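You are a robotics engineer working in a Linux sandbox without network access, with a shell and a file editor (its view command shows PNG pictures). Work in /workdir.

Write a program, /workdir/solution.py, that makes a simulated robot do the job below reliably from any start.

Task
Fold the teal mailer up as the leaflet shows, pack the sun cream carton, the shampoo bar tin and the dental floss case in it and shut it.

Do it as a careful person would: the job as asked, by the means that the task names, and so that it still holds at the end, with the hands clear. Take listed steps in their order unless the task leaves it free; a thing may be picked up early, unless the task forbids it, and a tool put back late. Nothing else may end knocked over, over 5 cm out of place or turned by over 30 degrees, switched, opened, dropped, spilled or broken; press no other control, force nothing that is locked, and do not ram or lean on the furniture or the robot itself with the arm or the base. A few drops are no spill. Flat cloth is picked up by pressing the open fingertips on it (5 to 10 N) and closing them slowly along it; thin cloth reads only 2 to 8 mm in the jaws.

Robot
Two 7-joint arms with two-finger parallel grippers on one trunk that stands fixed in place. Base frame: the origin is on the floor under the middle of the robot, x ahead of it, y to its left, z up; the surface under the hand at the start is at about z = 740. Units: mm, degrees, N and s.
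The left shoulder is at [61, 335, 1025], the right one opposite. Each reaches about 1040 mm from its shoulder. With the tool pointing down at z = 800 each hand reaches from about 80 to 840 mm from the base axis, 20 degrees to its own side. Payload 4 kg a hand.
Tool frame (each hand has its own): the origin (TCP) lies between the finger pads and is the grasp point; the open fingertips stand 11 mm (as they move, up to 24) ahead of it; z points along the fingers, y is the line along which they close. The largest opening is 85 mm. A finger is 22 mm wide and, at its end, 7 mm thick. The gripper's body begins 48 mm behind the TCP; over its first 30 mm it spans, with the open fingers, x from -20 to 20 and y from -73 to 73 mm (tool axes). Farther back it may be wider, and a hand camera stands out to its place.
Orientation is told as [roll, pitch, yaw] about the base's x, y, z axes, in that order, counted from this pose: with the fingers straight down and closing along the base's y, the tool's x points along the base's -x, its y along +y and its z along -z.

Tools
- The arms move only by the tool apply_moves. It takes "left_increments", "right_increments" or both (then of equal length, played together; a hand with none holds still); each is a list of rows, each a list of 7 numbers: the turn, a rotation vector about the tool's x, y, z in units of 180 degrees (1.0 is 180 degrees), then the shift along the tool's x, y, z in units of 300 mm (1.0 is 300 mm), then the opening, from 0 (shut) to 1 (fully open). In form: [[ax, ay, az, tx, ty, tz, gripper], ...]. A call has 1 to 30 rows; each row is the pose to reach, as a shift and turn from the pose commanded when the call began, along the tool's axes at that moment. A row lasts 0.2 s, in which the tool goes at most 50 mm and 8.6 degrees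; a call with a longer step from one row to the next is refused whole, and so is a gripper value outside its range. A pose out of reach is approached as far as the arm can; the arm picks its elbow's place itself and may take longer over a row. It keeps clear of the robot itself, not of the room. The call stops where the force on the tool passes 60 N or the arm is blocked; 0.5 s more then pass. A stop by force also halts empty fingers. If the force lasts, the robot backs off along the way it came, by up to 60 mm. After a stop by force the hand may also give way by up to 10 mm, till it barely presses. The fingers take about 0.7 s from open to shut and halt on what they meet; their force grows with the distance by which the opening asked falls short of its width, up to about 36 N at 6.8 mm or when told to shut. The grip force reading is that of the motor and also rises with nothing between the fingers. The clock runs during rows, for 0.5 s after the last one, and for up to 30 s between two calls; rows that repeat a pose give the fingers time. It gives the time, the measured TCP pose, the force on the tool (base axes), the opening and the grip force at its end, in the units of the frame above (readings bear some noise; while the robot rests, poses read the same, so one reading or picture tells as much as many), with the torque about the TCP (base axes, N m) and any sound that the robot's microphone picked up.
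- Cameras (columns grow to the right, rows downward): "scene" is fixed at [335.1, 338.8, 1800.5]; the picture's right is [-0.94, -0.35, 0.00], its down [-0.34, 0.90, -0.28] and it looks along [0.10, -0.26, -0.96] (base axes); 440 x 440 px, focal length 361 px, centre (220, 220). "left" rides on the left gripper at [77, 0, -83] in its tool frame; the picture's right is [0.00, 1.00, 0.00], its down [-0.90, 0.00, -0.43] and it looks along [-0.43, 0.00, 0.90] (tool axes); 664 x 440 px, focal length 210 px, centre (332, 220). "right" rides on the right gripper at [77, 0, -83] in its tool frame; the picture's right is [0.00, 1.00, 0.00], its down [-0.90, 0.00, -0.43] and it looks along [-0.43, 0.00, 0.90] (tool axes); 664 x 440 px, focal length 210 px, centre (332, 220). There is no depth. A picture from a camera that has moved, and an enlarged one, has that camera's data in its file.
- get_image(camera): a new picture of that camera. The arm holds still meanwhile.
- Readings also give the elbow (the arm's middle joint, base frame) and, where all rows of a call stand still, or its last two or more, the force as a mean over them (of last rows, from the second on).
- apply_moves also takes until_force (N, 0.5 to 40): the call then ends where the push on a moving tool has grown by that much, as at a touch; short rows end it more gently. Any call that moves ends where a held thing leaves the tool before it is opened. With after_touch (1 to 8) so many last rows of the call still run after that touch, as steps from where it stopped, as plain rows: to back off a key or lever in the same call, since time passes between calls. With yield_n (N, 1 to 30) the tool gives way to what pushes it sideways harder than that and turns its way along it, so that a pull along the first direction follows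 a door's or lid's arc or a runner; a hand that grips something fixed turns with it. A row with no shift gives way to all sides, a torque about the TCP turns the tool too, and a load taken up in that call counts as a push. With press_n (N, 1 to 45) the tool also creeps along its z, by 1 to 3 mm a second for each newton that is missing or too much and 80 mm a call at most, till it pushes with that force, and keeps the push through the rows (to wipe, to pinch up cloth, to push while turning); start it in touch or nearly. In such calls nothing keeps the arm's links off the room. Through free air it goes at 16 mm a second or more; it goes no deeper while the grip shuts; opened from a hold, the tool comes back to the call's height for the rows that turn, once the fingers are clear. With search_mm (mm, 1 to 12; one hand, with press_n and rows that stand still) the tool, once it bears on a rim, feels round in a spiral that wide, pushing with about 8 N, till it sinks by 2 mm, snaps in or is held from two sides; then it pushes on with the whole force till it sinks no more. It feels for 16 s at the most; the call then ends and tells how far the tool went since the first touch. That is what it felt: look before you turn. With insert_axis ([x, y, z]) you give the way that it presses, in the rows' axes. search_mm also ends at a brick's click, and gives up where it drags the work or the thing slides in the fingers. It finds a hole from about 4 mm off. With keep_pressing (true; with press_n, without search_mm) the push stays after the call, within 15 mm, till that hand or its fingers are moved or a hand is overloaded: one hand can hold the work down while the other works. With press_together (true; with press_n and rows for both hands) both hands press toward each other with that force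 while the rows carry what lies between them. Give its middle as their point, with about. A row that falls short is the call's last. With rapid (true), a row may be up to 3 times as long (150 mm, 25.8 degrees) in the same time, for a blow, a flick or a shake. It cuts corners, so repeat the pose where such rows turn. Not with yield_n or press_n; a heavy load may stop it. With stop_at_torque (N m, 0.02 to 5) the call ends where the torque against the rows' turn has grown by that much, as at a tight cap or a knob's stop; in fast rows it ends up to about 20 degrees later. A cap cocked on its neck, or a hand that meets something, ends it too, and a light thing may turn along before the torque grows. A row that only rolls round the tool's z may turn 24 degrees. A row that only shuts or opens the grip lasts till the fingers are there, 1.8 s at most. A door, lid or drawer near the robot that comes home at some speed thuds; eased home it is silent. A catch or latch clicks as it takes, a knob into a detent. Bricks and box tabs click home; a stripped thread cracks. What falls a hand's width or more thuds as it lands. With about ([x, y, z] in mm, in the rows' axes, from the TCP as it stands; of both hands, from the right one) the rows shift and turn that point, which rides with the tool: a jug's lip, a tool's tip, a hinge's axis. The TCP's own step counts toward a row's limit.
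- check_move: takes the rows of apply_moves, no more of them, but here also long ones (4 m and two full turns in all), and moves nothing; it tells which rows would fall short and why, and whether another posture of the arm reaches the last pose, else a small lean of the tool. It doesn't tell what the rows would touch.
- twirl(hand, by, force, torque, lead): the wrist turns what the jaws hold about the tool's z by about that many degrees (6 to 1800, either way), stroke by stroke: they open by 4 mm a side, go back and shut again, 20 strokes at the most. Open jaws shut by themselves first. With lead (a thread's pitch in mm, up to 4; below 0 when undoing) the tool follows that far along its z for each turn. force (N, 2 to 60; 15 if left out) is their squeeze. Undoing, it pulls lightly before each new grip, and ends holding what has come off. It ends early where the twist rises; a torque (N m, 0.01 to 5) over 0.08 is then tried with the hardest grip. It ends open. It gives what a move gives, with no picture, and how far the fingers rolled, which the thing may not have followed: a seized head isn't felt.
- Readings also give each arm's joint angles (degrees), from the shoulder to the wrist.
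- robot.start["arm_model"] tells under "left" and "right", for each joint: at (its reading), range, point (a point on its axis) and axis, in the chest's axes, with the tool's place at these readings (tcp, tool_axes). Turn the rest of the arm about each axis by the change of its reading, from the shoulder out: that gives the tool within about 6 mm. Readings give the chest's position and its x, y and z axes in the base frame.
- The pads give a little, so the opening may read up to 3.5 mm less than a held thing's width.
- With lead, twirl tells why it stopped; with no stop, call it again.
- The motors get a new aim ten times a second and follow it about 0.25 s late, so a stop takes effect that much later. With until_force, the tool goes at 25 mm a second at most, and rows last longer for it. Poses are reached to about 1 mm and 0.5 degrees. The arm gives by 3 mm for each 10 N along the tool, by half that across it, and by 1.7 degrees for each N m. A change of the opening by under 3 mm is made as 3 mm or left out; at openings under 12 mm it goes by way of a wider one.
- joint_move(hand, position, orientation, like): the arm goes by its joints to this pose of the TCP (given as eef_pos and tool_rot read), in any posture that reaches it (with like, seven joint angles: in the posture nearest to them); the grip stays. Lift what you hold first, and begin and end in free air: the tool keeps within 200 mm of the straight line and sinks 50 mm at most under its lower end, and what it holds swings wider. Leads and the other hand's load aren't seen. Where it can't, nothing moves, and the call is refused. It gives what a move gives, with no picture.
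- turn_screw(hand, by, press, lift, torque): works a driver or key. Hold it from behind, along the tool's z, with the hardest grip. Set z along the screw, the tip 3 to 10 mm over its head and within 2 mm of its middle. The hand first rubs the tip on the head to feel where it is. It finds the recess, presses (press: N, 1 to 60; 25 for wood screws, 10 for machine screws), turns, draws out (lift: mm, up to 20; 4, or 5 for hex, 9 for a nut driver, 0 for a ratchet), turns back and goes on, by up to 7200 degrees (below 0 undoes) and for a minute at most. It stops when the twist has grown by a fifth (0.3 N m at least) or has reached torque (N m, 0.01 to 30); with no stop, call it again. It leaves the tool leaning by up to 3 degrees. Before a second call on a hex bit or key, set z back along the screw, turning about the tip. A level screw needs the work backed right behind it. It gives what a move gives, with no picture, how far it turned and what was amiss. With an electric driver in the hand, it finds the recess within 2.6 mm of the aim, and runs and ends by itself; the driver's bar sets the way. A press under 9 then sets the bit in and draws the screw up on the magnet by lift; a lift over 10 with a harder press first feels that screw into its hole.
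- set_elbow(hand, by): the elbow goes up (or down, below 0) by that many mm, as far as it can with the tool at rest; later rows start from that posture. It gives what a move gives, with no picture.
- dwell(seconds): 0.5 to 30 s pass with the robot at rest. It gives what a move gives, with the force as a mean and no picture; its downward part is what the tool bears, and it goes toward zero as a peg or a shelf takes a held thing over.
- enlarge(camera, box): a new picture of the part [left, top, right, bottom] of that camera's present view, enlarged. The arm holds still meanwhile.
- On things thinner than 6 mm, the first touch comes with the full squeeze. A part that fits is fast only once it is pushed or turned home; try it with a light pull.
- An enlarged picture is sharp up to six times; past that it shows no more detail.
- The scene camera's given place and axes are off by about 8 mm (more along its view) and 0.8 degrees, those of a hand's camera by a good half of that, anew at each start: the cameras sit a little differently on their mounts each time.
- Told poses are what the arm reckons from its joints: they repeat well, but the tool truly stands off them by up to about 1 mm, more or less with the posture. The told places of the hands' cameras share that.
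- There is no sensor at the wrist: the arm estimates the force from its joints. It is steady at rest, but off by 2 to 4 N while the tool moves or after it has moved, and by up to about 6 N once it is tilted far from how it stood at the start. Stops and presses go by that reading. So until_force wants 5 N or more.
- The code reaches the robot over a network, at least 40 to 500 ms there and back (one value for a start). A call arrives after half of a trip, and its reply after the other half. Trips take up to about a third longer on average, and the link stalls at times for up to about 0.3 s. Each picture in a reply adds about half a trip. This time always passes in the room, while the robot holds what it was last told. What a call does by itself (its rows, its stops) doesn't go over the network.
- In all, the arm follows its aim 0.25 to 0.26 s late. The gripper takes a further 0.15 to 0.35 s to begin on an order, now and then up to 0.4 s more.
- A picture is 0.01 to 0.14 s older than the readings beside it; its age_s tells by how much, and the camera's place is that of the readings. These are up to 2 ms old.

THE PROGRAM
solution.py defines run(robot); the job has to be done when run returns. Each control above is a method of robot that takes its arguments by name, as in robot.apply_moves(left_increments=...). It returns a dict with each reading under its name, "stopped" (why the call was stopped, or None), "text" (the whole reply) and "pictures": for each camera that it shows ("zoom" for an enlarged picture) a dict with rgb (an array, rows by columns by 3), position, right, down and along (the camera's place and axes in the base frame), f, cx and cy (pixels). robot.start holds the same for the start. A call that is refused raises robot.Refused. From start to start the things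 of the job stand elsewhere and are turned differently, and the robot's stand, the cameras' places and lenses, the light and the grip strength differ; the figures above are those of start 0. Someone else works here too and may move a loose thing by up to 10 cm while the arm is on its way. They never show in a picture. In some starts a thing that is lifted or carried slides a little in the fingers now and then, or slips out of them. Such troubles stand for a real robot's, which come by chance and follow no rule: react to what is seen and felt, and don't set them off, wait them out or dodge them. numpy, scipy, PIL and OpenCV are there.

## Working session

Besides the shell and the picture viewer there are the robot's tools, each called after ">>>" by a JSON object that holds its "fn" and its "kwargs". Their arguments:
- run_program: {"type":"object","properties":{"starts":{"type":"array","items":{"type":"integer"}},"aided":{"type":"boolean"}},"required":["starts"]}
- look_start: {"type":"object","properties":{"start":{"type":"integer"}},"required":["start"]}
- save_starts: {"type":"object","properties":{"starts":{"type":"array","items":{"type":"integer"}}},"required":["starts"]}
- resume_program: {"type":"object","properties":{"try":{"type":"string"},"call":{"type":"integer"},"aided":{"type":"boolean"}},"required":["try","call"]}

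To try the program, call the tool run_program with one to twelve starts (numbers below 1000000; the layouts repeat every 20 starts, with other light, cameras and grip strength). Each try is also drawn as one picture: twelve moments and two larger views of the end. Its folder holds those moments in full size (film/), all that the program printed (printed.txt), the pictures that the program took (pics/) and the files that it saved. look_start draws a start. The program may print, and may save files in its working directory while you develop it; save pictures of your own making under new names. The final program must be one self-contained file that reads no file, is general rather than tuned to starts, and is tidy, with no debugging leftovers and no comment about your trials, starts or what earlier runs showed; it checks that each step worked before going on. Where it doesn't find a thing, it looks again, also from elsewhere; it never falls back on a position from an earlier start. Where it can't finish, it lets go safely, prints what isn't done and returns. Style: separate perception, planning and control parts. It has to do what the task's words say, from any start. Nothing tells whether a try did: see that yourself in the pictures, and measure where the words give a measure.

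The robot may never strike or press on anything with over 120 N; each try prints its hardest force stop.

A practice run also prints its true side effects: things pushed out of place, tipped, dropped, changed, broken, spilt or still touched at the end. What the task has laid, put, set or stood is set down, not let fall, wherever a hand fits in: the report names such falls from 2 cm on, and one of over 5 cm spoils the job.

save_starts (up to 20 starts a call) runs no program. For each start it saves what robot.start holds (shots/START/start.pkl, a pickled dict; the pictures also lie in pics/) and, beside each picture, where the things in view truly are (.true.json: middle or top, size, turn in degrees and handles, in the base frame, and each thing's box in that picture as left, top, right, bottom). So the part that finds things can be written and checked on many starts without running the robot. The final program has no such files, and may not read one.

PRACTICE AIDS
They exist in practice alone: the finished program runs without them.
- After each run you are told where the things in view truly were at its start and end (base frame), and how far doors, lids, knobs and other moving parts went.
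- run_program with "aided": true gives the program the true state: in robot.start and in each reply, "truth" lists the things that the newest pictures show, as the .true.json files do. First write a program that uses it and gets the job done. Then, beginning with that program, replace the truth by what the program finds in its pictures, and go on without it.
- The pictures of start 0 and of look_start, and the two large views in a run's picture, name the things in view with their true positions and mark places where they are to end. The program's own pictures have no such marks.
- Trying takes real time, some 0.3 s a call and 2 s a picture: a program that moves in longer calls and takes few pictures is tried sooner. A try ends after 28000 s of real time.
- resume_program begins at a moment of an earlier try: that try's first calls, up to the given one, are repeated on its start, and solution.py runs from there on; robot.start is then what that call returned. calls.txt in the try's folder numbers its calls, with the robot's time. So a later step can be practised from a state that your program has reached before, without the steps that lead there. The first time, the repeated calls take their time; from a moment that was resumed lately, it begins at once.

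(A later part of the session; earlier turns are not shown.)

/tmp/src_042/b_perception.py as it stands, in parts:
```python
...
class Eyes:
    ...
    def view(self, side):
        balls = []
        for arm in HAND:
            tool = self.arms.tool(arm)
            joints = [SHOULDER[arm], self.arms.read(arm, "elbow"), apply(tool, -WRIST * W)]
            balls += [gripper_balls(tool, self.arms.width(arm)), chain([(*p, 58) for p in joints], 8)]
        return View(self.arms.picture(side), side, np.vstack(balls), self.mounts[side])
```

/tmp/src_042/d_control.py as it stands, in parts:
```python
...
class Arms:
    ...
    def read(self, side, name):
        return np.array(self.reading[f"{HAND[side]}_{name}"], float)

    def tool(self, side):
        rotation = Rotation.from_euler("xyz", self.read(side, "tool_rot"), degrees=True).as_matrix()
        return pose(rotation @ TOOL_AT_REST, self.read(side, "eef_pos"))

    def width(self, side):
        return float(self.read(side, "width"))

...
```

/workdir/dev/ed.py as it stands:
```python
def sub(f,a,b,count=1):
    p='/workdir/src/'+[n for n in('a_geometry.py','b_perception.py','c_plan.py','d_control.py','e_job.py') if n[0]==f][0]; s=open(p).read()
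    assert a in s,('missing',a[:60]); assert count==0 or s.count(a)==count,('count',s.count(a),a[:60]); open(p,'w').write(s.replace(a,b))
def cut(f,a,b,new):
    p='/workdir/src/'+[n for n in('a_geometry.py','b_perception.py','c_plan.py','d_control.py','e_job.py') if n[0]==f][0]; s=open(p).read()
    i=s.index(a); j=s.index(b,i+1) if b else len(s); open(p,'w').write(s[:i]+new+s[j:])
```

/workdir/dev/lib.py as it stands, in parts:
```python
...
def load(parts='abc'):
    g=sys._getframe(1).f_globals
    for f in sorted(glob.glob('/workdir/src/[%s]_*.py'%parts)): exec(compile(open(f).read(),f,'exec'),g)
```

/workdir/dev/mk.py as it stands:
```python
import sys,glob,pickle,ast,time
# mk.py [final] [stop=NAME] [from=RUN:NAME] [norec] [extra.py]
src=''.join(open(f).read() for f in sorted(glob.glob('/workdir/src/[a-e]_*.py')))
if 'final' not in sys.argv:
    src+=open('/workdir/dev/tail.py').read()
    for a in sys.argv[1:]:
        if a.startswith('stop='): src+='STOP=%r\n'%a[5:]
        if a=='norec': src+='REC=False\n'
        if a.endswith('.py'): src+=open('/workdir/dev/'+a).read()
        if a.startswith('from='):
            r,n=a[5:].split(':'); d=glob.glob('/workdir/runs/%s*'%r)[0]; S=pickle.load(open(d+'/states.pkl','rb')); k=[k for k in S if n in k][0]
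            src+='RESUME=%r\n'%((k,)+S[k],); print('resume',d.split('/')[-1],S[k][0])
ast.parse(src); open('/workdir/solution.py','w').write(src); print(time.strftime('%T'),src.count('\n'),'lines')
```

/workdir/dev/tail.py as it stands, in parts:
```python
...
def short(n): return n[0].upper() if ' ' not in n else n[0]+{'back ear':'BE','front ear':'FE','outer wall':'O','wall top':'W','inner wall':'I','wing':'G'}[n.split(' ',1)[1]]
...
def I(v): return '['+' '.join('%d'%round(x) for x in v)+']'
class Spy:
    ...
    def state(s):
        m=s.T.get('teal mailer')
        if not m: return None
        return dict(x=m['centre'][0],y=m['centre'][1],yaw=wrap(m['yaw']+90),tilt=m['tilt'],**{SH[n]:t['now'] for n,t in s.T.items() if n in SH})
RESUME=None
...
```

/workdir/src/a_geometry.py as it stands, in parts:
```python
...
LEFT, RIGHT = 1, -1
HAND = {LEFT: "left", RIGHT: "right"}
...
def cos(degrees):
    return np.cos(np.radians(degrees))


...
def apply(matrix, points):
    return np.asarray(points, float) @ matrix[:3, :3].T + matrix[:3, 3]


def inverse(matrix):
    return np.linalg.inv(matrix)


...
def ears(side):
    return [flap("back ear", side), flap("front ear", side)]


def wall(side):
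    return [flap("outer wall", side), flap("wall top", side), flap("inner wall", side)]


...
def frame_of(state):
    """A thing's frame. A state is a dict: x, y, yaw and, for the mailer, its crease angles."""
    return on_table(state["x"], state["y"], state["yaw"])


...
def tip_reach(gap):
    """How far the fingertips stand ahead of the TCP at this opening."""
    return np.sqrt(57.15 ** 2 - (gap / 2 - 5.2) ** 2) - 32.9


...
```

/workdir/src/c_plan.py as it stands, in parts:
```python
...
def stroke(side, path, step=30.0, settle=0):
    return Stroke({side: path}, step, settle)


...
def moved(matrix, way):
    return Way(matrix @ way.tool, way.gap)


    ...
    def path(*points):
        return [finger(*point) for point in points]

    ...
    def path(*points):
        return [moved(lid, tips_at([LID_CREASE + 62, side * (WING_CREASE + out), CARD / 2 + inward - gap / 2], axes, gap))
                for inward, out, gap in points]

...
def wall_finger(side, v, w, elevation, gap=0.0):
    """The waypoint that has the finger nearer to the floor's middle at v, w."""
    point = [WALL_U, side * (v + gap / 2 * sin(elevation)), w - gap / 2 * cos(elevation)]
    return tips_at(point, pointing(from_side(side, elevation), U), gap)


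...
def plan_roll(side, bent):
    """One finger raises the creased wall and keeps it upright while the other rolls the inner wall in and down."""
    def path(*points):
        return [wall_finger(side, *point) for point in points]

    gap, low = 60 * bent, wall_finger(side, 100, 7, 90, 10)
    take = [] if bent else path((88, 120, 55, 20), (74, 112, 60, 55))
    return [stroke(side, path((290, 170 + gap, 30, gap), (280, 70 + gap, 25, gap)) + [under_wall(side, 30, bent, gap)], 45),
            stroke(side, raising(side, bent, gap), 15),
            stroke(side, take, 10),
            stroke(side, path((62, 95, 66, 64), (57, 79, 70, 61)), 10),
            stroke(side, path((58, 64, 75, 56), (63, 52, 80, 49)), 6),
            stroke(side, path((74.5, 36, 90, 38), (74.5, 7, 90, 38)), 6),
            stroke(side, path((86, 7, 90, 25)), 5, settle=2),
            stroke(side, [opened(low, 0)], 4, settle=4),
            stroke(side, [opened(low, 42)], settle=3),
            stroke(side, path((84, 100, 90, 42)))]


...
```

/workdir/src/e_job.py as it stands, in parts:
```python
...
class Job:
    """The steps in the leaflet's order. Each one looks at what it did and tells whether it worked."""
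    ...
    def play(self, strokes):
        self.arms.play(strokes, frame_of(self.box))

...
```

```bash
cd /workdir/runs; sed -n 116,120p 043_start25/calls.txt | cut -c1-300; for d in 043_* 042_*; do echo -n "$d: "; sed -n '/== lock the right/,/== crease the left/p' $d/log.txt | grep "roll_wall R" | sed -n '5,8p' | cut -d' ' -f4-11 | sed 's/\]/ /g; s/F\[/F /' | awk '{printf "| v%s w%s F%s,%s %s ", $1,$2,$5,$6,$7}'; sed -n '/== lock the right/,/== crease the left/p' $d/log.txt | grep "roll_wall R" | sed -n '6p' | grep -o "r[IWO]=[0-9]*\|e[0-9][0-9]*" | tr '\n' ' '; echo; done
```

```text
116 246.3 s apply_moves
117 248.4 s apply_moves
118 250.4 s apply_moves
119 251.9 s apply_moves
120 253.0 s apply_moves
043_start16: | v-87 w48 F1,1 w49 | v-94 w8 F0,3 w38 | v-98 w7 F3,-1 w26 | v-106 w7 F2,0 w9 rI=61 rW=98 
043_start20: | v-87 w50 F-1,4 w49 | v-94 w7 F-2,5 w38 | v-97 w8 F2,2 w28 | v-107 w8 F-3,4 w9 rI=59 
043_start21: | v-87 w50 F-3,4 w50 | v-94 w7 F-4,2 w38 | v-97 w7 F-1,1 w25 | v-107 w7 F-2,2 w9 rI=61 
043_start22: | v-87 w49 F-1,4 w49 | v-94 w8 F-2,6 w39 | v-97 w8 F1,3 w28 | v-106 w7 F-2,5 w9 rI=61 
043_start23: | v-87 w50 F-1,5 w49 | v-93 w8 F0,6 w38 | v-98 w6 F1,0 w26 | v-105 w7 F0,1 w9 rI=61 
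043_start24: | v-88 w49 F0,3 w49 | v-94 w6 F2,1 w38 | v-97 w8 F4,1 w28 | v-108 w6 F-3,2 w9 rI=63 
043_start25: | v-87 w49 F-1,6 w47 | v-93 w15 F-4,14 w39 | v-99 w9 F-1,1 w28 | v-149 w51 F-2,3 w60 e7 rI=55 
043_start27: | v-87 w50 F-1,4 w50 | v-94 w8 F-1,2 w37 | v-98 w9 F3,2 w26 | v-107 w9 F-2,3 w9 rI=62 
043_start28: | v-87 w50 F1,3 w49 | v-93 w7 F2,2 w38 | v-97 w7 F2,0 w24 | v-106 w7 F-1,1 w9 rI=61 
043_start29: | v-87 w49 F2,4 w50 | v-94 w6 F0,2 w38 | v-97 w7 F5,0 w28 | v-108 w6 F-2,0 w9 rI=61 
042_start11: | v-87 w49 F1,2 w49 | v-94 w6 F2,-1 w38 | v-99 w8 F-1,2 w27 | v-106 w8 F3,0 w9 rI=64 
042_start12: | v-87 w48 F-1,4 w49 | v-94 w7 F-2,6 w38 | v-98 w6 F0,1 w25 | v-107 w6 F-4,4 w9 rI=61 
042_start13: | v-87 w49 F0,4 w50 | v-94 w8 F1,4 w39 | v-98 w8 F3,0 w27 | v-108 w6 F0,0 w9 rI=62 
042_start14: | v-86 w49 F0,6 w49 | v-94 w8 F0,5 w38 | v-98 w8 F3,3 w28 | v-107 w8 F0,5 w9 rI=60 
042_start15: | v-87 w48 F0,4 w49 | v-94 w7 F1,3 w38 | v-99 w6 F-2,-1 w25 | v-105 w7 F-1,1 w9 rI=61 
042_start16: | v-88 w49 F2,4 w50 | v-95 w7 F1,2 w39 | v-98 w9 F4,0 w27 | v-108 w7 F-1,1 w9 rI=62 
042_start17: | v-87 w50 F1,3 w49 | v-94 w8 F0,3 w39 | v-96 w8 F2,2 w28 | v-107 w8 F-1,4 w9 rI=59 
042_start18: | v-87 w49 F0,2 w50 | v-93 w6 F2,1 w38 | v-97 w8 F1,3 w27 | v-108 w7 F-1,4 w9 rI=63 
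042_start9: | v-87 w49 F0,4 w50 | v-94 w8 F0,7 w38 | v-97 w7 F3,3 w27 | v-104 w7 F3,1 w9 rI=61 
```

```bash
cd /workdir/dev; cat > inj2.py <<'EOF'
def run(robot):
    import pickle
    spy=Spy(robot); job=Job(spy); arms=job.arms
    name,_,d=RESUME; d=pickle.loads(d); vars(job).update(d['job']); job.box.update(dict(x=job.box['x'],y=job.box['y']))
    job.box.update(BOX); F=frame_of(job.box); Fi=inverse(F)
    def show(tag):
        t=spy.state(); out=[tag]
        for s in HAND: out.append('%s%s F%s T%s w%.0f q%s'%(HAND[s][0],I(apply(Fi@arms.tool(s),tip_reach(min(85,arms.width(s)))*W)),I(arms.read(s,'wrist_force')),np.round(arms.read(s,'torque'),1),arms.width(s),I(arms.read(s,'elbow'))))
        if t: out+=['%s=%.0f'%(short(k),t[k]) for k in wall(RIGHT)+ears(LEFT)+['back','front'] if k in t]+['tilt %.1f'%t['tilt']]
        print(*out,(arms.reading.get('stopped') or '')[:50])
    arms.aim[RIGHT]=moved(F,wall_finger(RIGHT,63,52,80,49)); show('start')
    for p in [(74.5,36,90,38),(74.5,24,90,38),(74.5,18,90,38),(74.5,12,90,38),(74.5,7,90,38),(78,7,90,34),(82,7,90,30),(86,7,90,25)]:
        try: job.play([stroke(RIGHT,[wall_finger(RIGHT,*p)],6)])
        except Mishap as e: print(e)
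        job.eyes.view(RIGHT); show(str(p))
EOF
python3 - <<'EOF'
import pickle
rec=pickle.load(open('/workdir/runs/043_start25/rec.pkl','rb'))
for r in rec:
    if r['tag']!='items' and r['views'][-1]['n']==105: b={k:float(v) for k,v in r['fit'].items() if k in('x','y','yaw')}; print(b)
open('/workdir/dev/inj2.py','a').write('BOX=%r\n'%b)
EOF
python3 mk.py "from=043_start25:lock the right" inj2.py
```

```text
{'x': 440.7683221176889, 'y': 302.2115919924368, 'yaw': 0.09659160402213855}
resume 043_start25 100
08:46:49 1703 lines
```

>>> {"fn": "resume_program", "kwargs": {"try": "043_start25", "call": 116, "aided": true}}

```text
start 25: the program ran to its end; ended at 259 s after 16 calls; force stops 0; side effects: post box left front ear is still touched; post box left back ear is still touched; post box right side is still touched; post box right inner is still touched; picture: runs/044_start25/film.png
truly, at the start (base frame, mm): teal mailer middle [402.0, 168.0, 741.0], turned -120.0 degrees; sun cream carton middle [422.0, -209.0, 756.0], turned -83.0 degrees; teal mailer inside top [405.0, 166.0, 743.0], turned -120.0 degrees; shampoo bar tin middle [501.0, -191.0, 755.0], turned -94.0 degrees; dental floss case middle [587.0, -205.0, 754.0], turned -80.0 degrees; toiletry board middle [507.0, -202.0, 745.0], turned -86.0 degrees; teal mailer right lid wing middle [518.0, -42.0, 741.0], turned to 0.0 degrees (shut 90.0, open 0.0); teal mailer left back ear middle [557.0, 235.0, 741.0], turned to 0.0 degrees (shut 90.0, open 0.0); teal mailer left outer wall middle [474.0, 294.0, 741.0], turned to 0.0 degrees (shut 90.0, open 0.0); teal mailer left wall top middle [494.0, 329.0, 741.0], turned to 0.0 degrees (shut 90.0, open 0.0); teal mailer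 back wall middle [491.0, 117.0, 741.0], turned to -0.0 degrees (shut 90.0, open 0.0); teal mailer left inner wall middle [514.0, 363.0, 741.0], turned to 0.0 degrees (shut 90.0, open 0.0); teal mailer right back ear middle [423.0, 1.0, 741.0], turned to 0.0 degrees (shut 90.0, open 0.0); teal mailer left front ear middle [381.0, 336.0, 741.0], turned to -0.0 degrees (shut 90.0, open 0.0); teal mailer left lid wing middle [642.0, 174.0, 741.0], turned to 0.0 degrees (shut 90.0, open 0.0); teal mailer front wall middle [313.0, 220.0, 741.0], turned to 0.0 degrees (shut 90.0, open 0.0)
truly, at the end (base frame, mm): teal mailer middle [442.0, 303.0, 741.0], turned -90.0 degrees; sun cream carton middle [422.0, -209.0, 756.0], turned -83.0 degrees; teal mailer inside top [446.0, 303.0, 743.0], turned -90.0 degrees; shampoo bar tin middle [501.0, -191.0, 755.0], turned -94.0 degrees; dental floss case middle [587.0, -205.0, 754.0], turned -80.0 degrees; teal mailer right inner wall middle [443.0, 208.0, 780.0], turned to 86.4 degrees (shut 90.0, open 0.0); teal mailer right outer wall middle [443.0, 194.0, 778.0], turned to 89.5 degrees (shut 90.0, open 0.0); teal mailer right front ear middle [406.0, 198.0, 777.0], turned to 89.6 degrees (shut 90.0, open 0.0); teal mailer right wall top middle [443.0, 197.0, 815.0], turned to 81.7 degrees (shut 90.0, open 0.0); teal mailer right back ear middle [480.0, 198.0, 777.0], turned to 89.6 degrees (shut 90.0, open 0.0); teal mailer left front ear middle [405.0, 410.0, 777.0], turned to 86.3 degrees (shut 90.0, open 0.0); teal mailer left back ear middle [479.0, 411.0, 777.0], turned to 84.6 degrees (shut 90.0, open 0.0); teal mailer left outer wall middle [442.0, 448.0, 742.0], turned to 0.6 degrees (shut 90.0, open 0.0); teal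 mailer left lid wing middle [535.0, 428.0, 875.0], turned to -0.1 degrees (shut 90.0, open 0.0); teal mailer left wall top middle [442.0, 488.0, 742.0], turned to 0.5 degrees (shut 90.0, open 0.0); teal mailer front wall middle [375.0, 303.0, 778.0], turned to 89.3 degrees (shut 90.0, open 0.0)
truly, parts that move: teal mailer right lid wing turns from 90 (shut) to 0 (open) degrees: 0 at the start, 0 to 1.2 on the way, 1 at the end; teal mailer left back ear turns from 90 (shut) to 0 (open) degrees: 0 at the start, -10.1 to 160.3 on the way, 84.6 at the end; teal mailer left outer wall turns from 90 (shut) to 0 (open) degrees: 0 at the start, 0 to 7.7 on the way, 0.6 at the end; teal mailer left wall top turns from 90 (shut) to 0 (open) degrees: 0 at the start, 0 to 3.1 on the way, 0.5 at the end; teal mailer back wall turns from 90 (shut) to 0 (open) degrees: -0 at the start, -0 to 140.9 on the way, 89.2 at the end; teal mailer left inner wall turns from 90 (shut) to 0 (open) degrees: 0 at the start, 0 to 2.7 on the way, 1 at the end; teal mailer right back ear turns from 90 (shut) to 0 (open) degrees: 0 at the start, -0.7 to 161.8 on the way, 89.6 at the end; teal mailer left front ear turns from 90 (shut) to 0 (open) degrees: -0 at the start, -17 to 160.6 on the way, 86.3 at the end
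start l[0 107 71] F[0 0 4] T[-0.   0.  -0.2] w75 q[245 493 1366] r[-8 -87 49] F[2 -1 6] T[0.1 0.3 0.1] w47 q[245 -42 1270] rO=90 rW=99 rI=19 lBE=86 lFE=88 F=90 tilt 0.0 
(74.5, 36, 90, 38) l[0 107 71] F[0 0 3] T[ 0.1  0.  -0.2] w75 q[245 493 1366] r[-8 -93 37] F[0 0 5] T[ 0.2  0.1 -0.1] w38 q[240 -9 1228] rO=90 rW=99 rI=43 lBE=86 lFE=88 F=90 tilt 0.0 
(74.5, 24, 90, 38) l[0 107 71] F[0 0 4] T[ 0.1 -0.  -0.2] w75 q[245 493 1366] r[-9 -93 24] F[0 0 4] T[ 0.2  0.1 -0. ] w38 q[242 -6 1223] rO=90 rW=99 rI=51 lBE=86 lFE=88 F=90 tilt 0.0 
(74.5, 18, 90, 38) l[0 107 71] F[0 0 4] T[ 0.   0.  -0.2] w75 q[245 493 1366] r[-8 -93 18] F[0 1 2] T[ 0.2  0.  -0. ] w38 q[243 -5 1220] rO=90 rW=99 rI=54 lBE=86 lFE=88 F=90 tilt 0.0 
(74.5, 12, 90, 38) l[0 107 71] F[0 0 4] T[ 0.1  0.  -0.2] w75 q[245 493 1366] r[-7 -94 14] F[0 0 7] T[0.  0.2 0. ] w38 q[244 -5 1218] rO=90 rW=99 rI=56 lBE=86 lFE=88 F=90 tilt 0.0 
(74.5, 7, 90, 38) l[0 107 71] F[0 0 3] T[ 0.1 -0.  -0.2] w75 q[245 493 1366] r[-7 -93 14] F[-2 -3 14] T[0.  0.2 0. ] w39 q[243 -5 1219] rO=90 rW=99 rI=56 lBE=86 lFE=88 F=90 tilt 0.0 
(78, 7, 90, 34) l[0 107 71] F[0 0 3] T[ 0.1 -0.  -0.2] w75 q[245 493 1366] r[-7 -95 14] F[-2 -5 14] T[ 0.2 -0.   0. ] w32 q[244 -7 1222] rO=90 rW=99 rI=61 lBE=86 lFE=88 F=90 tilt 0.0 
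(82, 7, 90, 30) l[0 106 71] F[1 -2 6] T[ 0.3  0.1 -0.2] w76 q[245 493 1366] r[-7 -96 12] F[0 0 6] T[-0.   0.  -0.1] w28 q[245 -9 1224] rO=89 rW=96 rI=67 lBE=85 lFE=86 F=89 tilt 0.0 
(86, 7, 90, 25) l[0 107 71] F[1 -1 6] T[ 0.3  0.  -0.2] w76 q[245 493 1366] r[-8 -98 8] F[0 -1 3] T[ 0.2  0.1 -0. ] w25 q[244 -7 1222] rO=89 rW=82 rI=86 lBE=85 lFE=86 F=89 tilt 0.0
```

```bash
cd /workdir/dev; python3 - <<'EOF'
s=open('inj2.py').read()
i=s.index("    arms.aim[RIGHT]=moved"); j=s.index("BOX=")
s=s[:i]+'''    arms.aim[RIGHT]=moved(F,wall_finger(RIGHT,74.5,7,90,38)); show('start')
    for p in [(86,7,90,25)]:
        try: job.play([stroke(RIGHT,[wall_finger(RIGHT,*p)],5,settle=2)])
        except Mishap as e: print(e)
        job.eyes.view(RIGHT); show(str(p)); print(arms.reading['text'][:900])
    job.eyes.view(LEFT); robot.get_image(camera='scene')
'''+s[j:]
open('inj2.py','w').write(s)
EOF
python3 mk.py "from=043_start25:lock the right" inj2.py
```

```text
resume 043_start25 100
08:52:31 1704 lines
```

>>> {"fn": "resume_program", "kwargs": {"try": "043_start25", "call": 117, "aided": true}}

```text
start 25: the program ran to its end; ended at 252 s after 4 calls; force stops 0; side effects: post box left front ear is still touched; post box left back ear is still touched; post box right side is still touched; post box right inner is still touched; picture: runs/045_start25/film.png
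truly, at the start (base frame, mm): teal mailer middle [402.0, 168.0, 741.0], turned -120.0 degrees; sun cream carton middle [422.0, -209.0, 756.0], turned -83.0 degrees; teal mailer inside top [405.0, 166.0, 743.0], turned -120.0 degrees; shampoo bar tin middle [501.0, -191.0, 755.0], turned -94.0 degrees; dental floss case middle [587.0, -205.0, 754.0], turned -80.0 degrees; toiletry board middle [507.0, -202.0, 745.0], turned -86.0 degrees; teal mailer right lid wing middle [518.0, -42.0, 741.0], turned to 0.0 degrees (shut 90.0, open 0.0); teal mailer left back ear middle [557.0, 235.0, 741.0], turned to 0.0 degrees (shut 90.0, open 0.0); teal mailer left outer wall middle [474.0, 294.0, 741.0], turned to 0.0 degrees (shut 90.0, open 0.0); teal mailer left wall top middle [494.0, 329.0, 741.0], turned to 0.0 degrees (shut 90.0, open 0.0); teal mailer back wall middle [491.0, 117.0, 741.0], turned to -0.0 degrees (shut 90.0, open 0.0); teal mailer left inner wall middle [514.0, 363.0, 741.0], turned to 0.0 degrees (shut 90.0, open 0.0); teal mailer right back ear middle [423.0, 1.0, 741.0], turned to 0.0 degrees (shut 90.0, open 0.0); teal mailer left front ear middle [381.0, 336.0, 741.0], turned to -0.0 degrees (shut 90.0, open 0.0); teal mailer left lid wing middle [642.0, 174.0, 741.0], turned to 0.0 degrees (shut 90.0, open 0.0); teal mailer front wall middle [313.0, 220.0, 741.0], turned to 0.0 degrees (shut 90.0, open 0.0)
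truly, at the end (base frame, mm): teal mailer middle [442.0, 301.0, 742.0], turned -90.0 degrees; sun cream carton middle [422.0, -209.0, 756.0], turned -83.0 degrees; teal mailer inside top [446.0, 301.0, 743.0], turned -90.0 degrees; shampoo bar tin middle [501.0, -191.0, 755.0], turned -94.0 degrees; dental floss case middle [587.0, -205.0, 754.0], turned -80.0 degrees; teal mailer right inner wall middle [442.0, 209.0, 780.0], turned to 80.0 degrees (shut 90.0, open 0.0); teal mailer right outer wall middle [442.0, 193.0, 778.0], turned to 90.3 degrees (shut 90.0, open 0.0); teal mailer right wall top middle [442.0, 197.0, 815.0], turned to 85.4 degrees (shut 90.0, open 0.0); teal mailer right back ear middle [478.0, 196.0, 777.0], turned to 90.0 degrees (shut 90.0, open 0.0); teal mailer left front ear middle [405.0, 407.0, 777.0], turned to 87.9 degrees (shut 90.0, open 0.0); teal mailer left back ear middle [479.0, 408.0, 777.0], turned to 86.1 degrees (shut 90.0, open 0.0); teal mailer left outer wall middle [442.0, 446.0, 742.0], turned to 0.6 degrees (shut 90.0, open 0.0); teal mailer left lid wing middle [535.0, 426.0, 875.0], turned to -0.1 degrees (shut 90.0, open 0.0); teal mailer front wall middle [375.0, 301.0, 778.0], turned to 90.1 degrees (shut 90.0, open 0.0); teal mailer left wall top middle [442.0, 486.0, 742.0], turned to 0.9 degrees (shut 90.0, open 0.0); teal mailer back wall middle [509.0, 301.0, 778.0], turned to 89.2 degrees (shut 90.0, open 0.0)
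truly, parts that move: teal mailer right lid wing turns from 90 (shut) to 0 (open) degrees: 0 at the start, 0 to 0 on the way, 0 at the end; teal mailer left back ear turns from 90 (shut) to 0 (open) degrees: 0 at the start, 0 to 86.2 on the way, 86.1 at the end; teal mailer left outer wall turns from 90 (shut) to 0 (open) degrees: 0 at the start, 0 to 0.6 on the way, 0.6 at the end; teal mailer left wall top turns from 90 (shut) to 0 (open) degrees: 0 at the start, 0 to 0.9 on the way, 0.9 at the end; teal mailer back wall turns from 90 (shut) to 0 (open) degrees: -0 at the start, -0 to 89.2 on the way, 89.2 at the end; teal mailer left inner wall turns from 90 (shut) to 0 (open) degrees: 0 at the start, 0 to 0 on the way, 0 at the end; teal mailer right back ear turns from 90 (shut) to 0 (open) degrees: 0 at the start, 0 to 90 on the way, 90 at the end; teal mailer left front ear turns from 90 (shut) to 0 (open) degrees: -0 at the start, -0 to 88.2 on the way, 87.9 at the end
start l[0 107 71] F[0 0 4] T[-0.   0.  -0.2] w75 q[245 493 1366] r[-8 -93 14] F[-2 -4 14] T[ 0.1  0.1 -0. ] w39 q[244 -6 1221] rO=90 rW=99 rI=55 lBE=86 lFE=88 B=89 F=90 tilt 0.0 
(86, 7, 90, 25) l[0 107 71] F[1 0 4] T[-0.   0.1 -0.2] w75 q[245 493 1366] r[-8 -98 8] F[1 1 5] T[ 0.5  0.1 -0. ] w27 q[245 -8 1224] rO=90 rW=86 rI=80 lBE=86 lFE=88 B=89 F=90 tilt 0.0 
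t: 250.5
left_eef_pos: [441.0, 408.8, 824.8]
left_tool_rot: [-0.1, 0.2, 90.2]
left_wrist_force: [0.6, 0.2, 4.5]
left_mean force: [0.41, 0.38, 4.32]
left_torque: [-0.03, 0.08, -0.22]
left_width: 75.2
left_finger_force: 1.1
left_joint angles: [-39.8, 36.4, -40.0, 114.2, 34.6, 41.7, 68.4]
left_elbow: [245.0, 493.1, 1366.1]
right_eef_pos: [432.7, 204.2, 771.3]
right_tool_rot: [-1.0, 0.0, 179.9]
right_wrist_force: [1.3, 1.2, 4.6]
right_mean force: [1.28, 1.13, 4.53]
right_torque: [0.5, 0.13, -0.04]
right_width: 27.2
right_finger_force: 9.9
right_joint angles: [61.0, 61.6, 15.5, 56.9, -16.0, 62.6, -46.2]
right_elbow: [245.0, -8.0, 1224.0]
right joints allow a turn about the tool's z of: [140.0, -250.0]
chest position: [-0.0, -0.1, 1024.9]
chest axes: [[1.0, 0.0, 0.0001], [0.0, 1.0, 0.0001], [-0.0001, -0.0001, 1.0]]
```

```bash
cd /workdir/dev; python3 - <<'EOF'
s=open('inj2.py').read()
i=s.index("    arms.aim[RIGHT]=moved"); j=s.index("BOX=")
s=s[:i]+'''    arms.aim[RIGHT]=moved(F,wall_finger(RIGHT,63,52,80,49))
    for el,w,g in [(90,7,38),(90,11,38),(86,10,38),(86,10,40),(84,11,39)]:
      for dv in (-2,0,2):
        try:
            job.play([stroke(RIGHT,[wall_finger(RIGHT,74.5+dv,36,el,g),wall_finger(RIGHT,74.5+dv,w,el,g)],6,settle=1)])
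            t=spy.state(); print(el,w,g,dv,'tipw %.1f'%(apply(Fi@arms.tool(RIGHT),tip_reach(g)*W)[2]-(w-g/2*cos(el))),I(arms.read(RIGHT,'wrist_force')),'ff %.0f'%arms.read(RIGHT,'finger_force'),*['%s=%.0f'%(short(k),t[k]) for k in wall(RIGHT)],'y %.0f'%t['y'])
            job.play([stroke(RIGHT,[wall_finger(RIGHT,72+dv,36,el,g+3)],10)])
        except Mishap as e: print(e)
'''+s[j:]
open('inj2.py','w').write(s)
EOF
python3 mk.py "from=043_start25:lock the right" inj2.py
```

```text
resume 043_start25 100
08:53:31 1706 lines
```

>>> {"fn": "resume_program", "kwargs": {"try": "043_start25", "call": 116, "aided": true}}

```text
start 25: the program ran to its end; ended at 304 s after 30 calls; force stops 0; side effects: post box left front ear is still touched; post box left back ear is still touched; post box right inner is still touched; picture: runs/046_start25/film.png
truly, at the start (base frame, mm): teal mailer middle [402.0, 168.0, 741.0], turned -120.0 degrees; sun cream carton middle [422.0, -209.0, 756.0], turned -83.0 degrees; teal mailer inside top [405.0, 166.0, 743.0], turned -120.0 degrees; shampoo bar tin middle [501.0, -191.0, 755.0], turned -94.0 degrees; dental floss case middle [587.0, -205.0, 754.0], turned -80.0 degrees; toiletry board middle [507.0, -202.0, 745.0], turned -86.0 degrees; teal mailer right lid wing middle [518.0, -42.0, 741.0], turned to 0.0 degrees (shut 90.0, open 0.0); teal mailer left back ear middle [557.0, 235.0, 741.0], turned to 0.0 degrees (shut 90.0, open 0.0); teal mailer left outer wall middle [474.0, 294.0, 741.0], turned to 0.0 degrees (shut 90.0, open 0.0); teal mailer left wall top middle [494.0, 329.0, 741.0], turned to 0.0 degrees (shut 90.0, open 0.0); teal mailer back wall middle [491.0, 117.0, 741.0], turned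 to -0.0 degrees (shut 90.0, open 0.0); teal mailer left inner wall middle [514.0, 363.0, 741.0], turned to 0.0 degrees (shut 90.0, open 0.0); teal mailer right back ear middle [423.0, 1.0, 741.0], turned to 0.0 degrees (shut 90.0, open 0.0); teal mailer left front ear middle [381.0, 336.0, 741.0], turned to -0.0 degrees (shut 90.0, open 0.0); teal mailer left lid wing middle [642.0, 174.0, 741.0], turned to 0.0 degrees (shut 90.0, open 0.0); teal mailer front wall middle [313.0, 220.0, 741.0], turned to 0.0 degrees (shut 90.0, open 0.0)
truly, at the end (base frame, mm): teal mailer middle [440.0, 299.0, 741.0], turned -90.0 degrees; sun cream carton middle [422.0, -209.0, 756.0], turned -83.0 degrees; teal mailer inside top [444.0, 299.0, 743.0], turned -90.0 degrees; shampoo bar tin middle [501.0, -191.0, 755.0], turned -94.0 degrees; dental floss case middle [587.0, -205.0, 754.0], turned -80.0 degrees; teal mailer right inner wall middle [440.0, 218.0, 787.0], turned to 50.9 degrees (shut 90.0, open 0.0); teal mailer right wall top middle [440.0, 192.0, 815.0], turned to 90.9 degrees (shut 90.0, open 0.0); teal mailer right outer wall middle [440.0, 190.0, 778.0], turned to 88.6 degrees (shut 90.0, open 0.0); teal mailer right back ear middle [476.0, 193.0, 777.0], turned to 89.5 degrees (shut 90.0, open 0.0); teal mailer left front ear middle [405.0, 409.0, 776.0], turned to 80.7 degrees (shut 90.0, open 0.0); teal mailer left back ear middle [478.0, 410.0, 777.0], turned to 78.4 degrees (shut 90.0, open 0.0); teal mailer left outer wall middle [441.0, 444.0, 742.0], turned to 0.5 degrees (shut 90.0, open 0.0); teal mailer left lid wing middle [533.0, 423.0, 875.0], turned to -0.1 degrees (shut 90.0, open 0.0); teal mailer left wall top middle [442.0, 484.0, 742.0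], turned to 0.8 degrees (shut 90.0, open 0.0); teal mailer front wall middle [375.0, 299.0, 778.0], turned to 91.0 degrees (shut 90.0, open 0.0); teal mailer back wall middle [507.0, 298.0, 778.0], turned to 90.3 degrees (shut 90.0, open 0.0)
truly, parts that move: teal mailer right lid wing turns from 90 (shut) to 0 (open) degrees: 0 at the start, 0 to 0 on the way, 0 at the end; teal mailer left back ear turns from 90 (shut) to 0 (open) degrees: 0 at the start, 0 to 87.3 on the way, 78.4 at the end; teal mailer left outer wall turns from 90 (shut) to 0 (open) degrees: 0 at the start, 0 to 3.6 on the way, 0.5 at the end; teal mailer left wall top turns from 90 (shut) to 0 (open) degrees: 0 at the start, 0 to 0.9 on the way, 0.8 at the end; teal mailer back wall turns from 90 (shut) to 0 (open) degrees: -0 at the start, -0 to 90.3 on the way, 90.3 at the end; teal mailer left inner wall turns from 90 (shut) to 0 (open) degrees: 0 at the start, 0 to 0 on the way, 0 at the end; teal mailer right back ear turns from 90 (shut) to 0 (open) degrees: 0 at the start, 0 to 90 on the way, 89.5 at the end; teal mailer left front ear turns from 90 (shut) to 0 (open) degrees: -0 at the start, -0 to 91.9 on the way, 80.7 at the end
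90 7 38 -2 tipw 7.3 [-1 -6 14] ff 4 rO=90 rW=99 rI=55 y 301
90 7 38 0 tipw 7.3 [0 -5 12] ff 3 rO=90 rW=99 rI=56 y 301
90 7 38 2 tipw 2.8 [0 -2 7] ff 1 rO=90 rW=99 rI=59 y 300
90 11 38 -2 tipw 4.6 [2 -7 9] ff 3 rO=90 rW=99 rI=56 y 300
90 11 38 0 tipw 3.4 [1 -4 7] ff 2 rO=90 rW=99 rI=57 y 301
90 11 38 2 tipw 3.5 [0 -2 8] ff 2 rO=89 rW=98 rI=59 y 301
86 10 38 -2 tipw 2.2 [1 -5 6] ff 2 rO=90 rW=99 rI=56 y 300
86 10 38 0 tipw 1.1 [1 -1 4] ff 1 rO=89 rW=98 rI=59 y 300
86 10 38 2 tipw 0.5 [2 1 4] ff 0 rO=89 rW=98 rI=60 y 300
86 10 40 -2 tipw 0.9 [1 0 2] ff 1 rO=89 rW=98 rI=56 y 300
86 10 40 0 tipw 0.7 [2 -1 3] ff 0 rO=89 rW=98 rI=57 y 299
86 10 40 2 tipw 0.6 [2 0 3] ff 1 rO=89 rW=98 rI=59 y 299
84 11 39 -2 tipw 1.0 [1 -2 5] ff 2 rO=90 rW=98 rI=55 y 299
84 11 39 0 tipw 0.2 [2 0 4] ff 1 rO=89 rW=98 rI=57 y 299
84 11 39 2 tipw 0.7 [0 1 3] ff 0 rO=89 rW=98 rI=59 y 299
```

```bash
cd /workdir/dev; cat > /tmp/e.py <<'EOF'
from ed import *
sub('c','path((74.5, 36, 90, 38), (74.5, 7, 90, 38))','path((74.5, 36, 85, 38), (74.5, 10, 85, 38))')
sub('c','path((86, 7, 90, 25))','path((86, 8.5, 87, 25))')
EOF
PYTHONPATH=. python3 /tmp/e.py; sed -n '/== fold up the back/,/== fold in the left ears/p' ../runs/043_start28/log.txt | cut -c1-170; grep "^==" ../runs/043_start27/log.txt | cut -c1-70 | sed -n '10,15p'; sed -n '/== pack the sun/,/== fold the tuck/p' ../runs/043_start27/log.txt | cut -c1-150
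```

```text
== fold up the back wall call 39 t=75 edge 263
40 hold R[-67 -39 39] F[2 1 1] w51 [-1 1 0 0]  
41 hold R[-67 -39 35] F[1 2 0] w3 F=90 [0 1 0 0]  
42 carry R[-26 -49 35] F[3 2 0] w3 [31 3 12 0]  
43 LOOK fit_ 1: s0.89 err[0.5 -1.2 -0.3] 0.0s
44 fold_back L[211 190 169] F[-1 -2 -1] w62 [0 1 0 0]  
45 fold_back R[-67 -61 102] F[3 2 0] w0 F=80 [0 -21 3 0]  stopped in row 8 (right hand): the held thing left the tool; the commanded 
!! Could not fold up the back wall: stopped in row 8 (right hand): the held thing left the tool; the commanded pose is now the measured one
46 back_off L[211 197 171] F[-1 -1 -2] w82  
47 back_off L[210 263 192] F[0 -1 -2] w82  
48 back_off L[211 264 237] F[0 0 -1] w82  
49 set_down R[-67 -51 72] F[5 1 1] w0 e37 [0 -20 3 0]  stopped in row 8 (right hand): the force on the tool changed by as much as 
50 back_off R[-67 -51 72] F[3 0 1] w20 F=73 [-1 -20 3 0]  
51 back_off R[-67 -88 132] F[2 2 0] w20 [-2 -20 3 0]  
52 back_off R[-67 -86 220] F[3 2 0] w20  
53 park L[60 235 233] F[-1 -1 -2] w85  
54 park R[-39 -239 236] F[2 2 -1] w85  
56 LOOK fit_ 2: s0.90 err[0.9 -1.8 0.2] B=0/-0 L=-0/-0 0.2s
57 hold R[-68 -39 40] F[3 1 0] w51 [-1 2 0 0]  
58 hold R[-67 -38 36] F[2 1 -1] w3 F=90  
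59 carry R[-69 -12 36] F[3 2 1] w3 [0 23 -3 0]  
60 LOOK fit_ 1: s0.92 err[0.4 -0.5 0.2] 0.1s
61 fold_back L[211 189 167] F[0 -2 -2] w61 [0 0 0 0]  
62 fold_back R[-67 -61 103] F[2 3 1] w3 F=83 rO=4 [-1 -12 0 19]  
63 fold_back L[211 122 87] F[0 -1 -2] w61 [-1 -11 0 19]  
64 fold_back L[210 116 84] F[-1 -2 -1] w3 [-2 -10 0 19]  
65 fold_back L[171 127 108] F[5 2 1] w3 e5 R[-71 -40 36] F[-5 -2 1] w3 e5 B=14 F=100 rO=0 lG=10 L=26 [-7 1 1 9]  
66 fold_back L[69 125 149] F[4 1 -1] w3 R[-69 -39 36] F[0 -1 0] w3 B=83 F=91 lG=0 L=8 [-4 0 1 0]  
67 fold_back L[14 125 136] F[-1 2 10] w3 e5 R[-74 -39 35] F[0 -1 0] w3 B=123 F=81 L=-27 [-2 1 1 0]  
68 fold_back L[0 125 124] F[0 2 13] w4 e7 R[-74 -39 36] F[1 -2 -1] w3 B=138 lBE=-3 L=-40 [-2 0 1 0]  
70 fold_back L[111 124 138] F[0 -2 0] w3 R[-67 -39 37] F[3 3 1] w3 B=85 F=90 lBE=-1 L=-24 [0 0 0 0]  
71 fold_back L[110 130 138] F[-1 -2 -2] w60 B=73  
72 fold_back L[110 209 138] F[-1 -1 -2] w60  
73 park L[64 234 234] F[-1 0 -2] w85  
74 LOOK fit_ 1: s0.68 err[2.5 -1.4 0.6] B=70/71 L=-19/-22 0.1s
== fold in the left ears call 74 t=140 edge 263
== slide the mailer over for packing call 161 t=381 edge 212
== pack the shampoo bar tin call 169 t=390 edge 212
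== pack the dental floss case call 188 t=427 edge 212
== pack the sun cream carton call 205 t=462 edge 212
== fold the tuck flap call 245 t=534 edge 212
== fold in the right wing call 258 t=563 edge 212
== pack the sun cream carton call 205 t=462 edge 212
206 travel R[-62 -489 158] F[0 0 0] w85  
207 SEE sun c m0.11 [0 0] h102 f6
208 travel R[-79 -413 122] F[1 0 0] w85  
209 SEE sun c m0.08 [-1 3] h102 f6
210 pick R[-79 -414 42] F[1 0 -1] w56  
211 pick R[-80 -414 13] F[-1 -1 0] w56  
212 pick R[-79 -415 10] F[-1 0 1] w36 inhand[-2 0 18] t0  
213 pick R[-79 -415 42] F[0 -1 0] w36 inhand[-2 0 16] t0  
214 travel R[-5 -274 43] F[-1 0 0] w19 e16  stopped in row 10 (right hand): the held thing left the tool; the commanded
!! Could not pack the sun cream carton: stopped in row 10 (right hand): the held thing left the tool; the commanded pose is now the measured one
215 back_off R[-5 -274 45] F[-1 0 0] w39  
216 back_off R[-14 -273 115] F[0 0 -1] w39  
217 back_off R[-14 -274 218] F[0 0 -1] w39  
218 park R[0 -243 234] F[2 0 -2] w85  
220 LOOK fit_ 2: s0.92 err[3.2 -1.1 0.0] 0.1s
221 travel R[-63 -488 159] F[0 1 0] w85 [-3 1 0 0]  
222 SEE
223 travel R[-63 -558 159] F[1 2 -1] w85  
224 SEE
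225 travel R[56 -431 289] F[2 0 -1] w85  
226 SEE sun c m0.34 [-6 4] h155 f0
227 travel R[34 -342 159] F[0 -1 -1] w85  
228 SEE
229 travel R[33 -413 160] F[0 1 -2] w85  
230 SEE sun c m0.28 [0 1] h156 f0
231 travel R[-32 -312 117] F[0 -1 -1] w85  
232 SEE sun c m0.19 [3 0] h155 f6
233 pick R[-31 -313 36] F[0 0 0] w56  
234 pick R[-30 -312 11] F[1 0 8] w57  
235 pick R[-30 -312 9] F[-1 0 9] w37 e4 inhand[-2 0 15] t8  
236 pick R[-30 -313 37] F[0 -1 -1] w37 inhand[-2 0 14] t8  
237 travel R[4 -260 45] F[1 -1 -2] w37 inhand[-2 0 15] t8  
238 LOOK fit_ 1: s0.92 err[1.9 -2.6 0.2] 0.1s
239 pack R[4 -190 99] F[1 1 -2] w37 inhand[-2 1 15] t8  
240 pack R[4 -38 98] F[0 0 -2] w37 inhand[-2 0 15] t8  
241 pack R[4 -38 7] F[1 0 1] w36 inhand[-3 1 15] t2  
242 pack R[4 -38 8] F[1 0 0] w46  
243 pack R[4 -37 207] F[-1 0 -1] w46  
244 pack R[-16 -56 268] F[0 2 -1] w85  
== fold the tuck flap call 245 t=534 edge 212
```

```bash
cd /workdir/dev; python3 mk.py
```

```text
08:55:31 1686 lines
```

>>> {"fn": "run_program", "kwargs": {"starts": [30,31,32,33,34,35,36,37,38,39], "aided": true}}

```text
start 30: the program ran to its end; ended at 650 s after 308 calls; force stops 0; side effects: none; picture: runs/047_start30/film.png
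truly, at the start (base frame, mm): teal mailer middle [441.0, 236.0, 741.0], turned -111.0 degrees; sun cream carton middle [588.0, -230.0, 756.0], turned 89.0 degrees; teal mailer inside top [445.0, 235.0, 743.0], turned -111.0 degrees; shampoo bar tin middle [507.0, -236.0, 755.0], turned 78.0 degrees; dental floss case middle [424.0, -210.0, 754.0], turned 92.0 degrees; toiletry board middle [503.0, -224.0, 745.0], turned 86.0 degrees; teal mailer back wall middle [537.0, 199.0, 741.0], turned to -0.0 degrees (shut 90.0, open 0.0); teal mailer left back ear middle [584.0, 326.0, 741.0], turned to 0.0 degrees (shut 90.0, open 0.0); teal mailer left outer wall middle [493.0, 372.0, 741.0], turned to 0.0 degrees (shut 90.0, open 0.0); teal mailer front wall middle [345.0, 273.0, 741.0], turned to 0.0 degrees (shut 90.0, open 0.0); teal mailer lid middle [632.0, 163.0, 741.0], turned to 0.0 degrees (shut 90.0, open 0.0); teal mailer right back ear middle [488.0, 74.0, 741.0], turned to 0.0 degrees (shut 90.0, open 0.0); teal mailer right lid wing middle [588.0, 46.0, 741.0], turned to 0.0 degrees (shut 90.0, open 0.0); teal mailer right outer wall middle [389.0, 101.0, 741.0], turned to 0.0 degrees (shut 90.0, open 0.0); teal mailer left wall top middle [507.0, 409.0, 741.0], turned to 0.0 degrees (shut 90.0, open 0.0); teal mailer right inner wall middle [361.0, 27.0, 741.0], turned to 0.0 degrees (shut 90.0, open 0.0)
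truly, at the end (base frame, mm): toiletry board middle [503.0, -224.0, 745.0], turned 86.0 degrees; teal mailer front wall middle [448.0, 74.0, 778.0], turned to 89.3 degrees (shut 90.0, open 0.0); teal mailer back wall middle [448.0, 207.0, 778.0], turned to 91.0 degrees (shut 90.0, open 0.0); teal mailer tuck flap middle [448.0, 77.0, 777.0], turned to 88.7 degrees (shut 90.0, open 0.0); teal mailer lid middle [448.0, 141.0, 812.0], turned to 91.0 degrees (shut 90.0, open 0.0); teal mailer left wall top middle [343.0, 141.0, 815.0], turned to 87.1 degrees (shut 90.0, open 0.0); teal mailer right wall top middle [553.0, 141.0, 814.0], turned to 91.1 degrees (shut 90.0, open 0.0); teal mailer left lid wing middle [352.0, 141.0, 785.0], turned to 91.6 degrees (shut 90.0, open 0.0); teal mailer left inner wall middle [347.0, 141.0, 779.0], turned to 92.3 degrees (shut 90.0, open 0.0); teal mailer right inner wall middle [550.0, 141.0, 778.0], turned to 88.3 degrees (shut 90.0, open 0.0); teal mailer left outer wall middle [340.0, 141.0, 778.0], turned to 89.6 degrees (shut 90.0, open 0.0); teal mailer right outer wall middle [557.0, 141.0, 778.0], turned to 89.6 degrees (shut 90.0, open 0.0)
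truly, parts that move: teal mailer back wall turns from 90 (shut) to 0 (open) degrees: -0 at the start, -0 to 140.3 on the way, 91 at the end; teal mailer left back ear turns from 90 (shut) to 0 (open) degrees: 0 at the start, -8.8 to 159.1 on the way, 89.6 at the end; teal mailer left outer wall turns from 90 (shut) to 0 (open) degrees: 0 at the start, -0.1 to 90.3 on the way, 89.6 at the end; teal mailer front wall turns from 90 (shut) to 0 (open) degrees: 0 at the start, 0 to 140.3 on the way, 89.3 at the end; teal mailer lid turns from 90 (shut) to 0 (open) degrees: 0 at the start, -43.7 to 91 on the way, 91 at the end; teal mailer right back ear turns from 90 (shut) to 0 (open) degrees: 0 at the start, -0.6 to 160 on the way, 89.6 at the end; teal mailer right lid wing turns from 90 (shut) to 0 (open) degrees: 0 at the start, 0 to 166.5 on the way, 90 at the end; teal mailer right outer wall turns from 90 (shut) to 0 (open) degrees: 0 at the start, -0.9 to 90.3 on the way, 89.6 at the end
Could not pack the shampoo bar tin: stopped in row 1 (right hand): the held thing left the tool; the commanded pose is now the measured one
The mailer is folded, packed and shut.

start 31: the program ran to its end; ended at 527 s after 305 calls; force stops 0; side effects: none; picture: runs/047_start31/film.png
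truly, at the start (base frame, mm): teal mailer middle [432.0, 229.0, 741.0], turned -75.0 degrees; sun cream carton middle [429.0, -205.0, 756.0], turned -80.0 degrees; teal mailer inside top [435.0, 230.0, 743.0], turned -75.0 degrees; shampoo bar tin middle [507.0, -184.0, 755.0], turned -91.0 degrees; dental floss case middle [594.0, -194.0, 754.0], turned -77.0 degrees; toiletry board middle [514.0, -195.0, 745.0], turned -83.0 degrees; teal mailer back wall middle [531.0, 255.0, 741.0], turned to -0.0 degrees (shut 90.0, open 0.0); teal mailer right back ear middle [564.0, 124.0, 741.0], turned to 0.0 degrees (shut 90.0, open 0.0); teal mailer right outer wall middle [468.0, 89.0, 741.0], turned to 0.0 degrees (shut 90.0, open 0.0); teal mailer right wall top middle [479.0, 50.0, 741.0], turned to 0.0 degrees (shut 90.0, open 0.0); teal mailer lid middle [629.0, 281.0, 741.0], turned to -0.0 degrees (shut 90.0, open 0.0); teal mailer right lid wing middle [662.0, 160.0, 741.0], turned to 0.0 degrees (shut 90.0, open 0.0); teal mailer front wall middle [332.0, 203.0, 741.0], turned to 0.0 degrees (shut 90.0, open 0.0); teal mailer right inner wall middle [489.0, 12.0, 741.0], turned to 0.0 degrees (shut 90.0, open 0.0); teal mailer right front ear middle [368.0, 72.0, 741.0], turned to -0.0 degrees (shut 90.0, open 0.0); teal mailer left back ear middle [496.0, 385.0, 741.0], turned to 0.0 degrees (shut 90.0, open 0.0)
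truly, at the end (base frame, mm): toiletry board middle [514.0, -195.0, 745.0], turned -83.0 degrees; teal mailer back wall middle [447.0, 206.0, 778.0], turned to 91.0 degrees (shut 90.0, open 0.0); teal mailer front wall middle [447.0, 74.0, 778.0], turned to 89.3 degrees (shut 90.0, open 0.0); teal mailer lid middle [447.0, 141.0, 812.0], turned to 91.0 degrees (shut 90.0, open 0.0); teal mailer left wall top middle [342.0, 141.0, 815.0], turned to 85.7 degrees (shut 90.0, open 0.0); teal mailer right wall top middle [552.0, 140.0, 815.0], turned to 89.1 degrees (shut 90.0, open 0.0); teal mailer left lid wing middle [350.0, 141.0, 785.0], turned to 89.9 degrees (shut 90.0, open 0.0); teal mailer left inner wall middle [346.0, 141.0, 779.0], turned to 93.7 degrees (shut 90.0, open 0.0); teal mailer right inner wall middle [549.0, 140.0, 779.0], turned to 90.3 degrees (shut 90.0, open 0.0); teal mailer left outer wall middle [339.0, 141.0, 778.0], turned to 89.6 degrees (shut 90.0, open 0.0); teal mailer right outer wall middle [556.0, 140.0, 778.0], turned to 89.6 degrees (shut 90.0, open 0.0)
truly, parts that move: teal mailer back wall turns from 90 (shut) to 0 (open) degrees: -0 at the start, -0 to 138.2 on the way, 91 at the end; teal mailer right back ear turns from 90 (shut) to 0 (open) degrees: 0 at the start, -0.8 to 159.4 on the way, 89.6 at the end; teal mailer right outer wall turns from 90 (shut) to 0 (open) degrees: 0 at the start, -0.4 to 90.3 on the way, 89.6 at the end; teal mailer right wall top turns from 90 (shut) to 0 (open) degrees: 0 at the start, 0 to 98.3 on the way, 89.1 at the end; teal mailer lid turns from 90 (shut) to 0 (open) degrees: -0 at the start, -41.3 to 91 on the way, 91 at the end; teal mailer right lid wing turns from 90 (shut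) to 0 (open) degrees: 0 at the start, 0 to 166.7 on the way, 89.3 at the end; teal mailer front wall turns from 90 (shut) to 0 (open) degrees: 0 at the start, 0 to 140.6 on the way, 89.3 at the end; teal mailer right inner wall turns from 90 (shut) to 0 (open) degrees: 0 at the start, 0 to 109.6 on the way, 90.3 at the end
Could not pack the dental floss case: stopped in row 10 (right hand): the held thing left the tool; the commanded pose is now the measured one
The mailer is folded, packed and shut.

start 32: the program ran to its end; ended at 520 s after 299 calls; force stops 0; side effects: none; picture: runs/047_start32/film.png
truly, at the start (base frame, mm): teal mailer middle [455.0, 180.0, 741.0], turned -68.0 degrees; sun cream carton middle [427.0, -193.0, 756.0], turned -80.0 degrees; teal mailer inside top [459.0, 181.0, 743.0], turned -68.0 degrees; shampoo bar tin middle [505.0, -171.0, 755.0], turned -91.0 degrees; dental floss case middle [592.0, -181.0, 754.0], turned -77.0 degrees; toiletry board middle [511.0, -183.0, 745.0], turned -83.0 degrees; teal mailer right inner wall middle [541.0, -27.0, 741.0], turned to 0.0 degrees (shut 90.0, open 0.0); teal mailer right wall top middle [526.0, 9.0, 741.0], turned to 0.0 degrees (shut 90.0, open 0.0); teal mailer front wall middle [360.0, 141.0, 741.0], turned to 0.0 degrees (shut 90.0, open 0.0); teal mailer right front ear middle [413.0, 16.0, 741.0], turned to -0.0 degrees (shut 90.0, open 0.0); teal mailer right outer wall middle [510.0, 46.0, 741.0], turned to 0.0 degrees (shut 90.0, open 0.0); teal mailer back wall middle [550.0, 219.0, 741.0], turned to -0.0 degrees (shut 90.0, open 0.0); teal mailer left outer wall middle [400.0, 314.0, 741.0], turned to 0.0 degrees (shut 90.0, open 0.0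); teal mailer left front ear middle [310.0, 266.0, 741.0], turned to -0.0 degrees (shut 90.0, open 0.0); teal mailer right back ear middle [601.0, 94.0, 741.0], turned to 0.0 degrees (shut 90.0, open 0.0); teal mailer left back ear middle [498.0, 343.0, 741.0], turned to 0.0 degrees (shut 90.0, open 0.0)
truly, at the end (base frame, mm): toiletry board middle [511.0, -183.0, 745.0], turned -83.0 degrees; teal mailer back wall middle [451.0, 205.0, 778.0], turned to 91.0 degrees (shut 90.0, open 0.0); teal mailer front wall middle [448.0, 73.0, 778.0], turned to 89.3 degrees (shut 90.0, open 0.0); teal mailer lid middle [449.0, 140.0, 812.0], turned to 91.0 degrees (shut 90.0, open 0.0); teal mailer left wall top middle [344.0, 143.0, 815.0], turned to 86.6 degrees (shut 90.0, open 0.0); teal mailer right wall top middle [555.0, 137.0, 814.0], turned to 92.3 degrees (shut 90.0, open 0.0); teal mailer left inner wall middle [348.0, 142.0, 779.0], turned to 92.9 degrees (shut 90.0, open 0.0); teal mailer right inner wall middle [551.0, 137.0, 778.0], turned to 87.2 degrees (shut 90.0, open 0.0); teal mailer left outer wall middle [341.0, 143.0, 778.0], turned to 89.6 degrees (shut 90.0, open 0.0); teal mailer right outer wall middle [558.0, 137.0, 778.0], turned to 89.6 degrees (shut 90.0, open 0.0)
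truly, parts that move: teal mailer right inner wall turns from 90 (shut) to 0 (open) degrees: 0 at the start, 0 to 109.2 on the way, 87.2 at the end; teal mailer right wall top turns from 90 (shut) to 0 (open) degrees: 0 at the start, -0.1 to 98.6 on the way, 92.3 at the end; teal mailer front wall turns from 90 (shut) to 0 (open) degrees: 0 at the start, 0 to 139.9 on the way, 89.3 at the end; teal mailer right front ear turns from 90 (shut) to 0 (open) degrees: -0 at the start, -10 to 159.3 on the way, 89.6 at the end; teal mailer right outer wall turns from 90 (shut) to 0 (open) degrees: 0 at the start, -0.2 to 90.3 on the way, 89.6 at the end; teal mailer back wall turns from 90 (shut) to 0 (open) degrees: -0 at the start, -0 to 137.5 on the way, 91 at the end; teal mailer left outer wall turns from 90 (shut) to 0 (open) degrees: 0 at the start, -0.1 to 90.3 on the way, 89.6 at the end; teal mailer left front ear turns from 90 (shut) to 0 (open) degrees: -0 at the start, -10 to 160.2 on the way, 89.6 at the end
Could not pack the dental floss case: the fingers missed it
The mailer is folded, packed and shut.

start 33: the program ran to its end; ended at 532 s after 295 calls; force stops 0; side effects: none; picture: runs/047_start33/film.png
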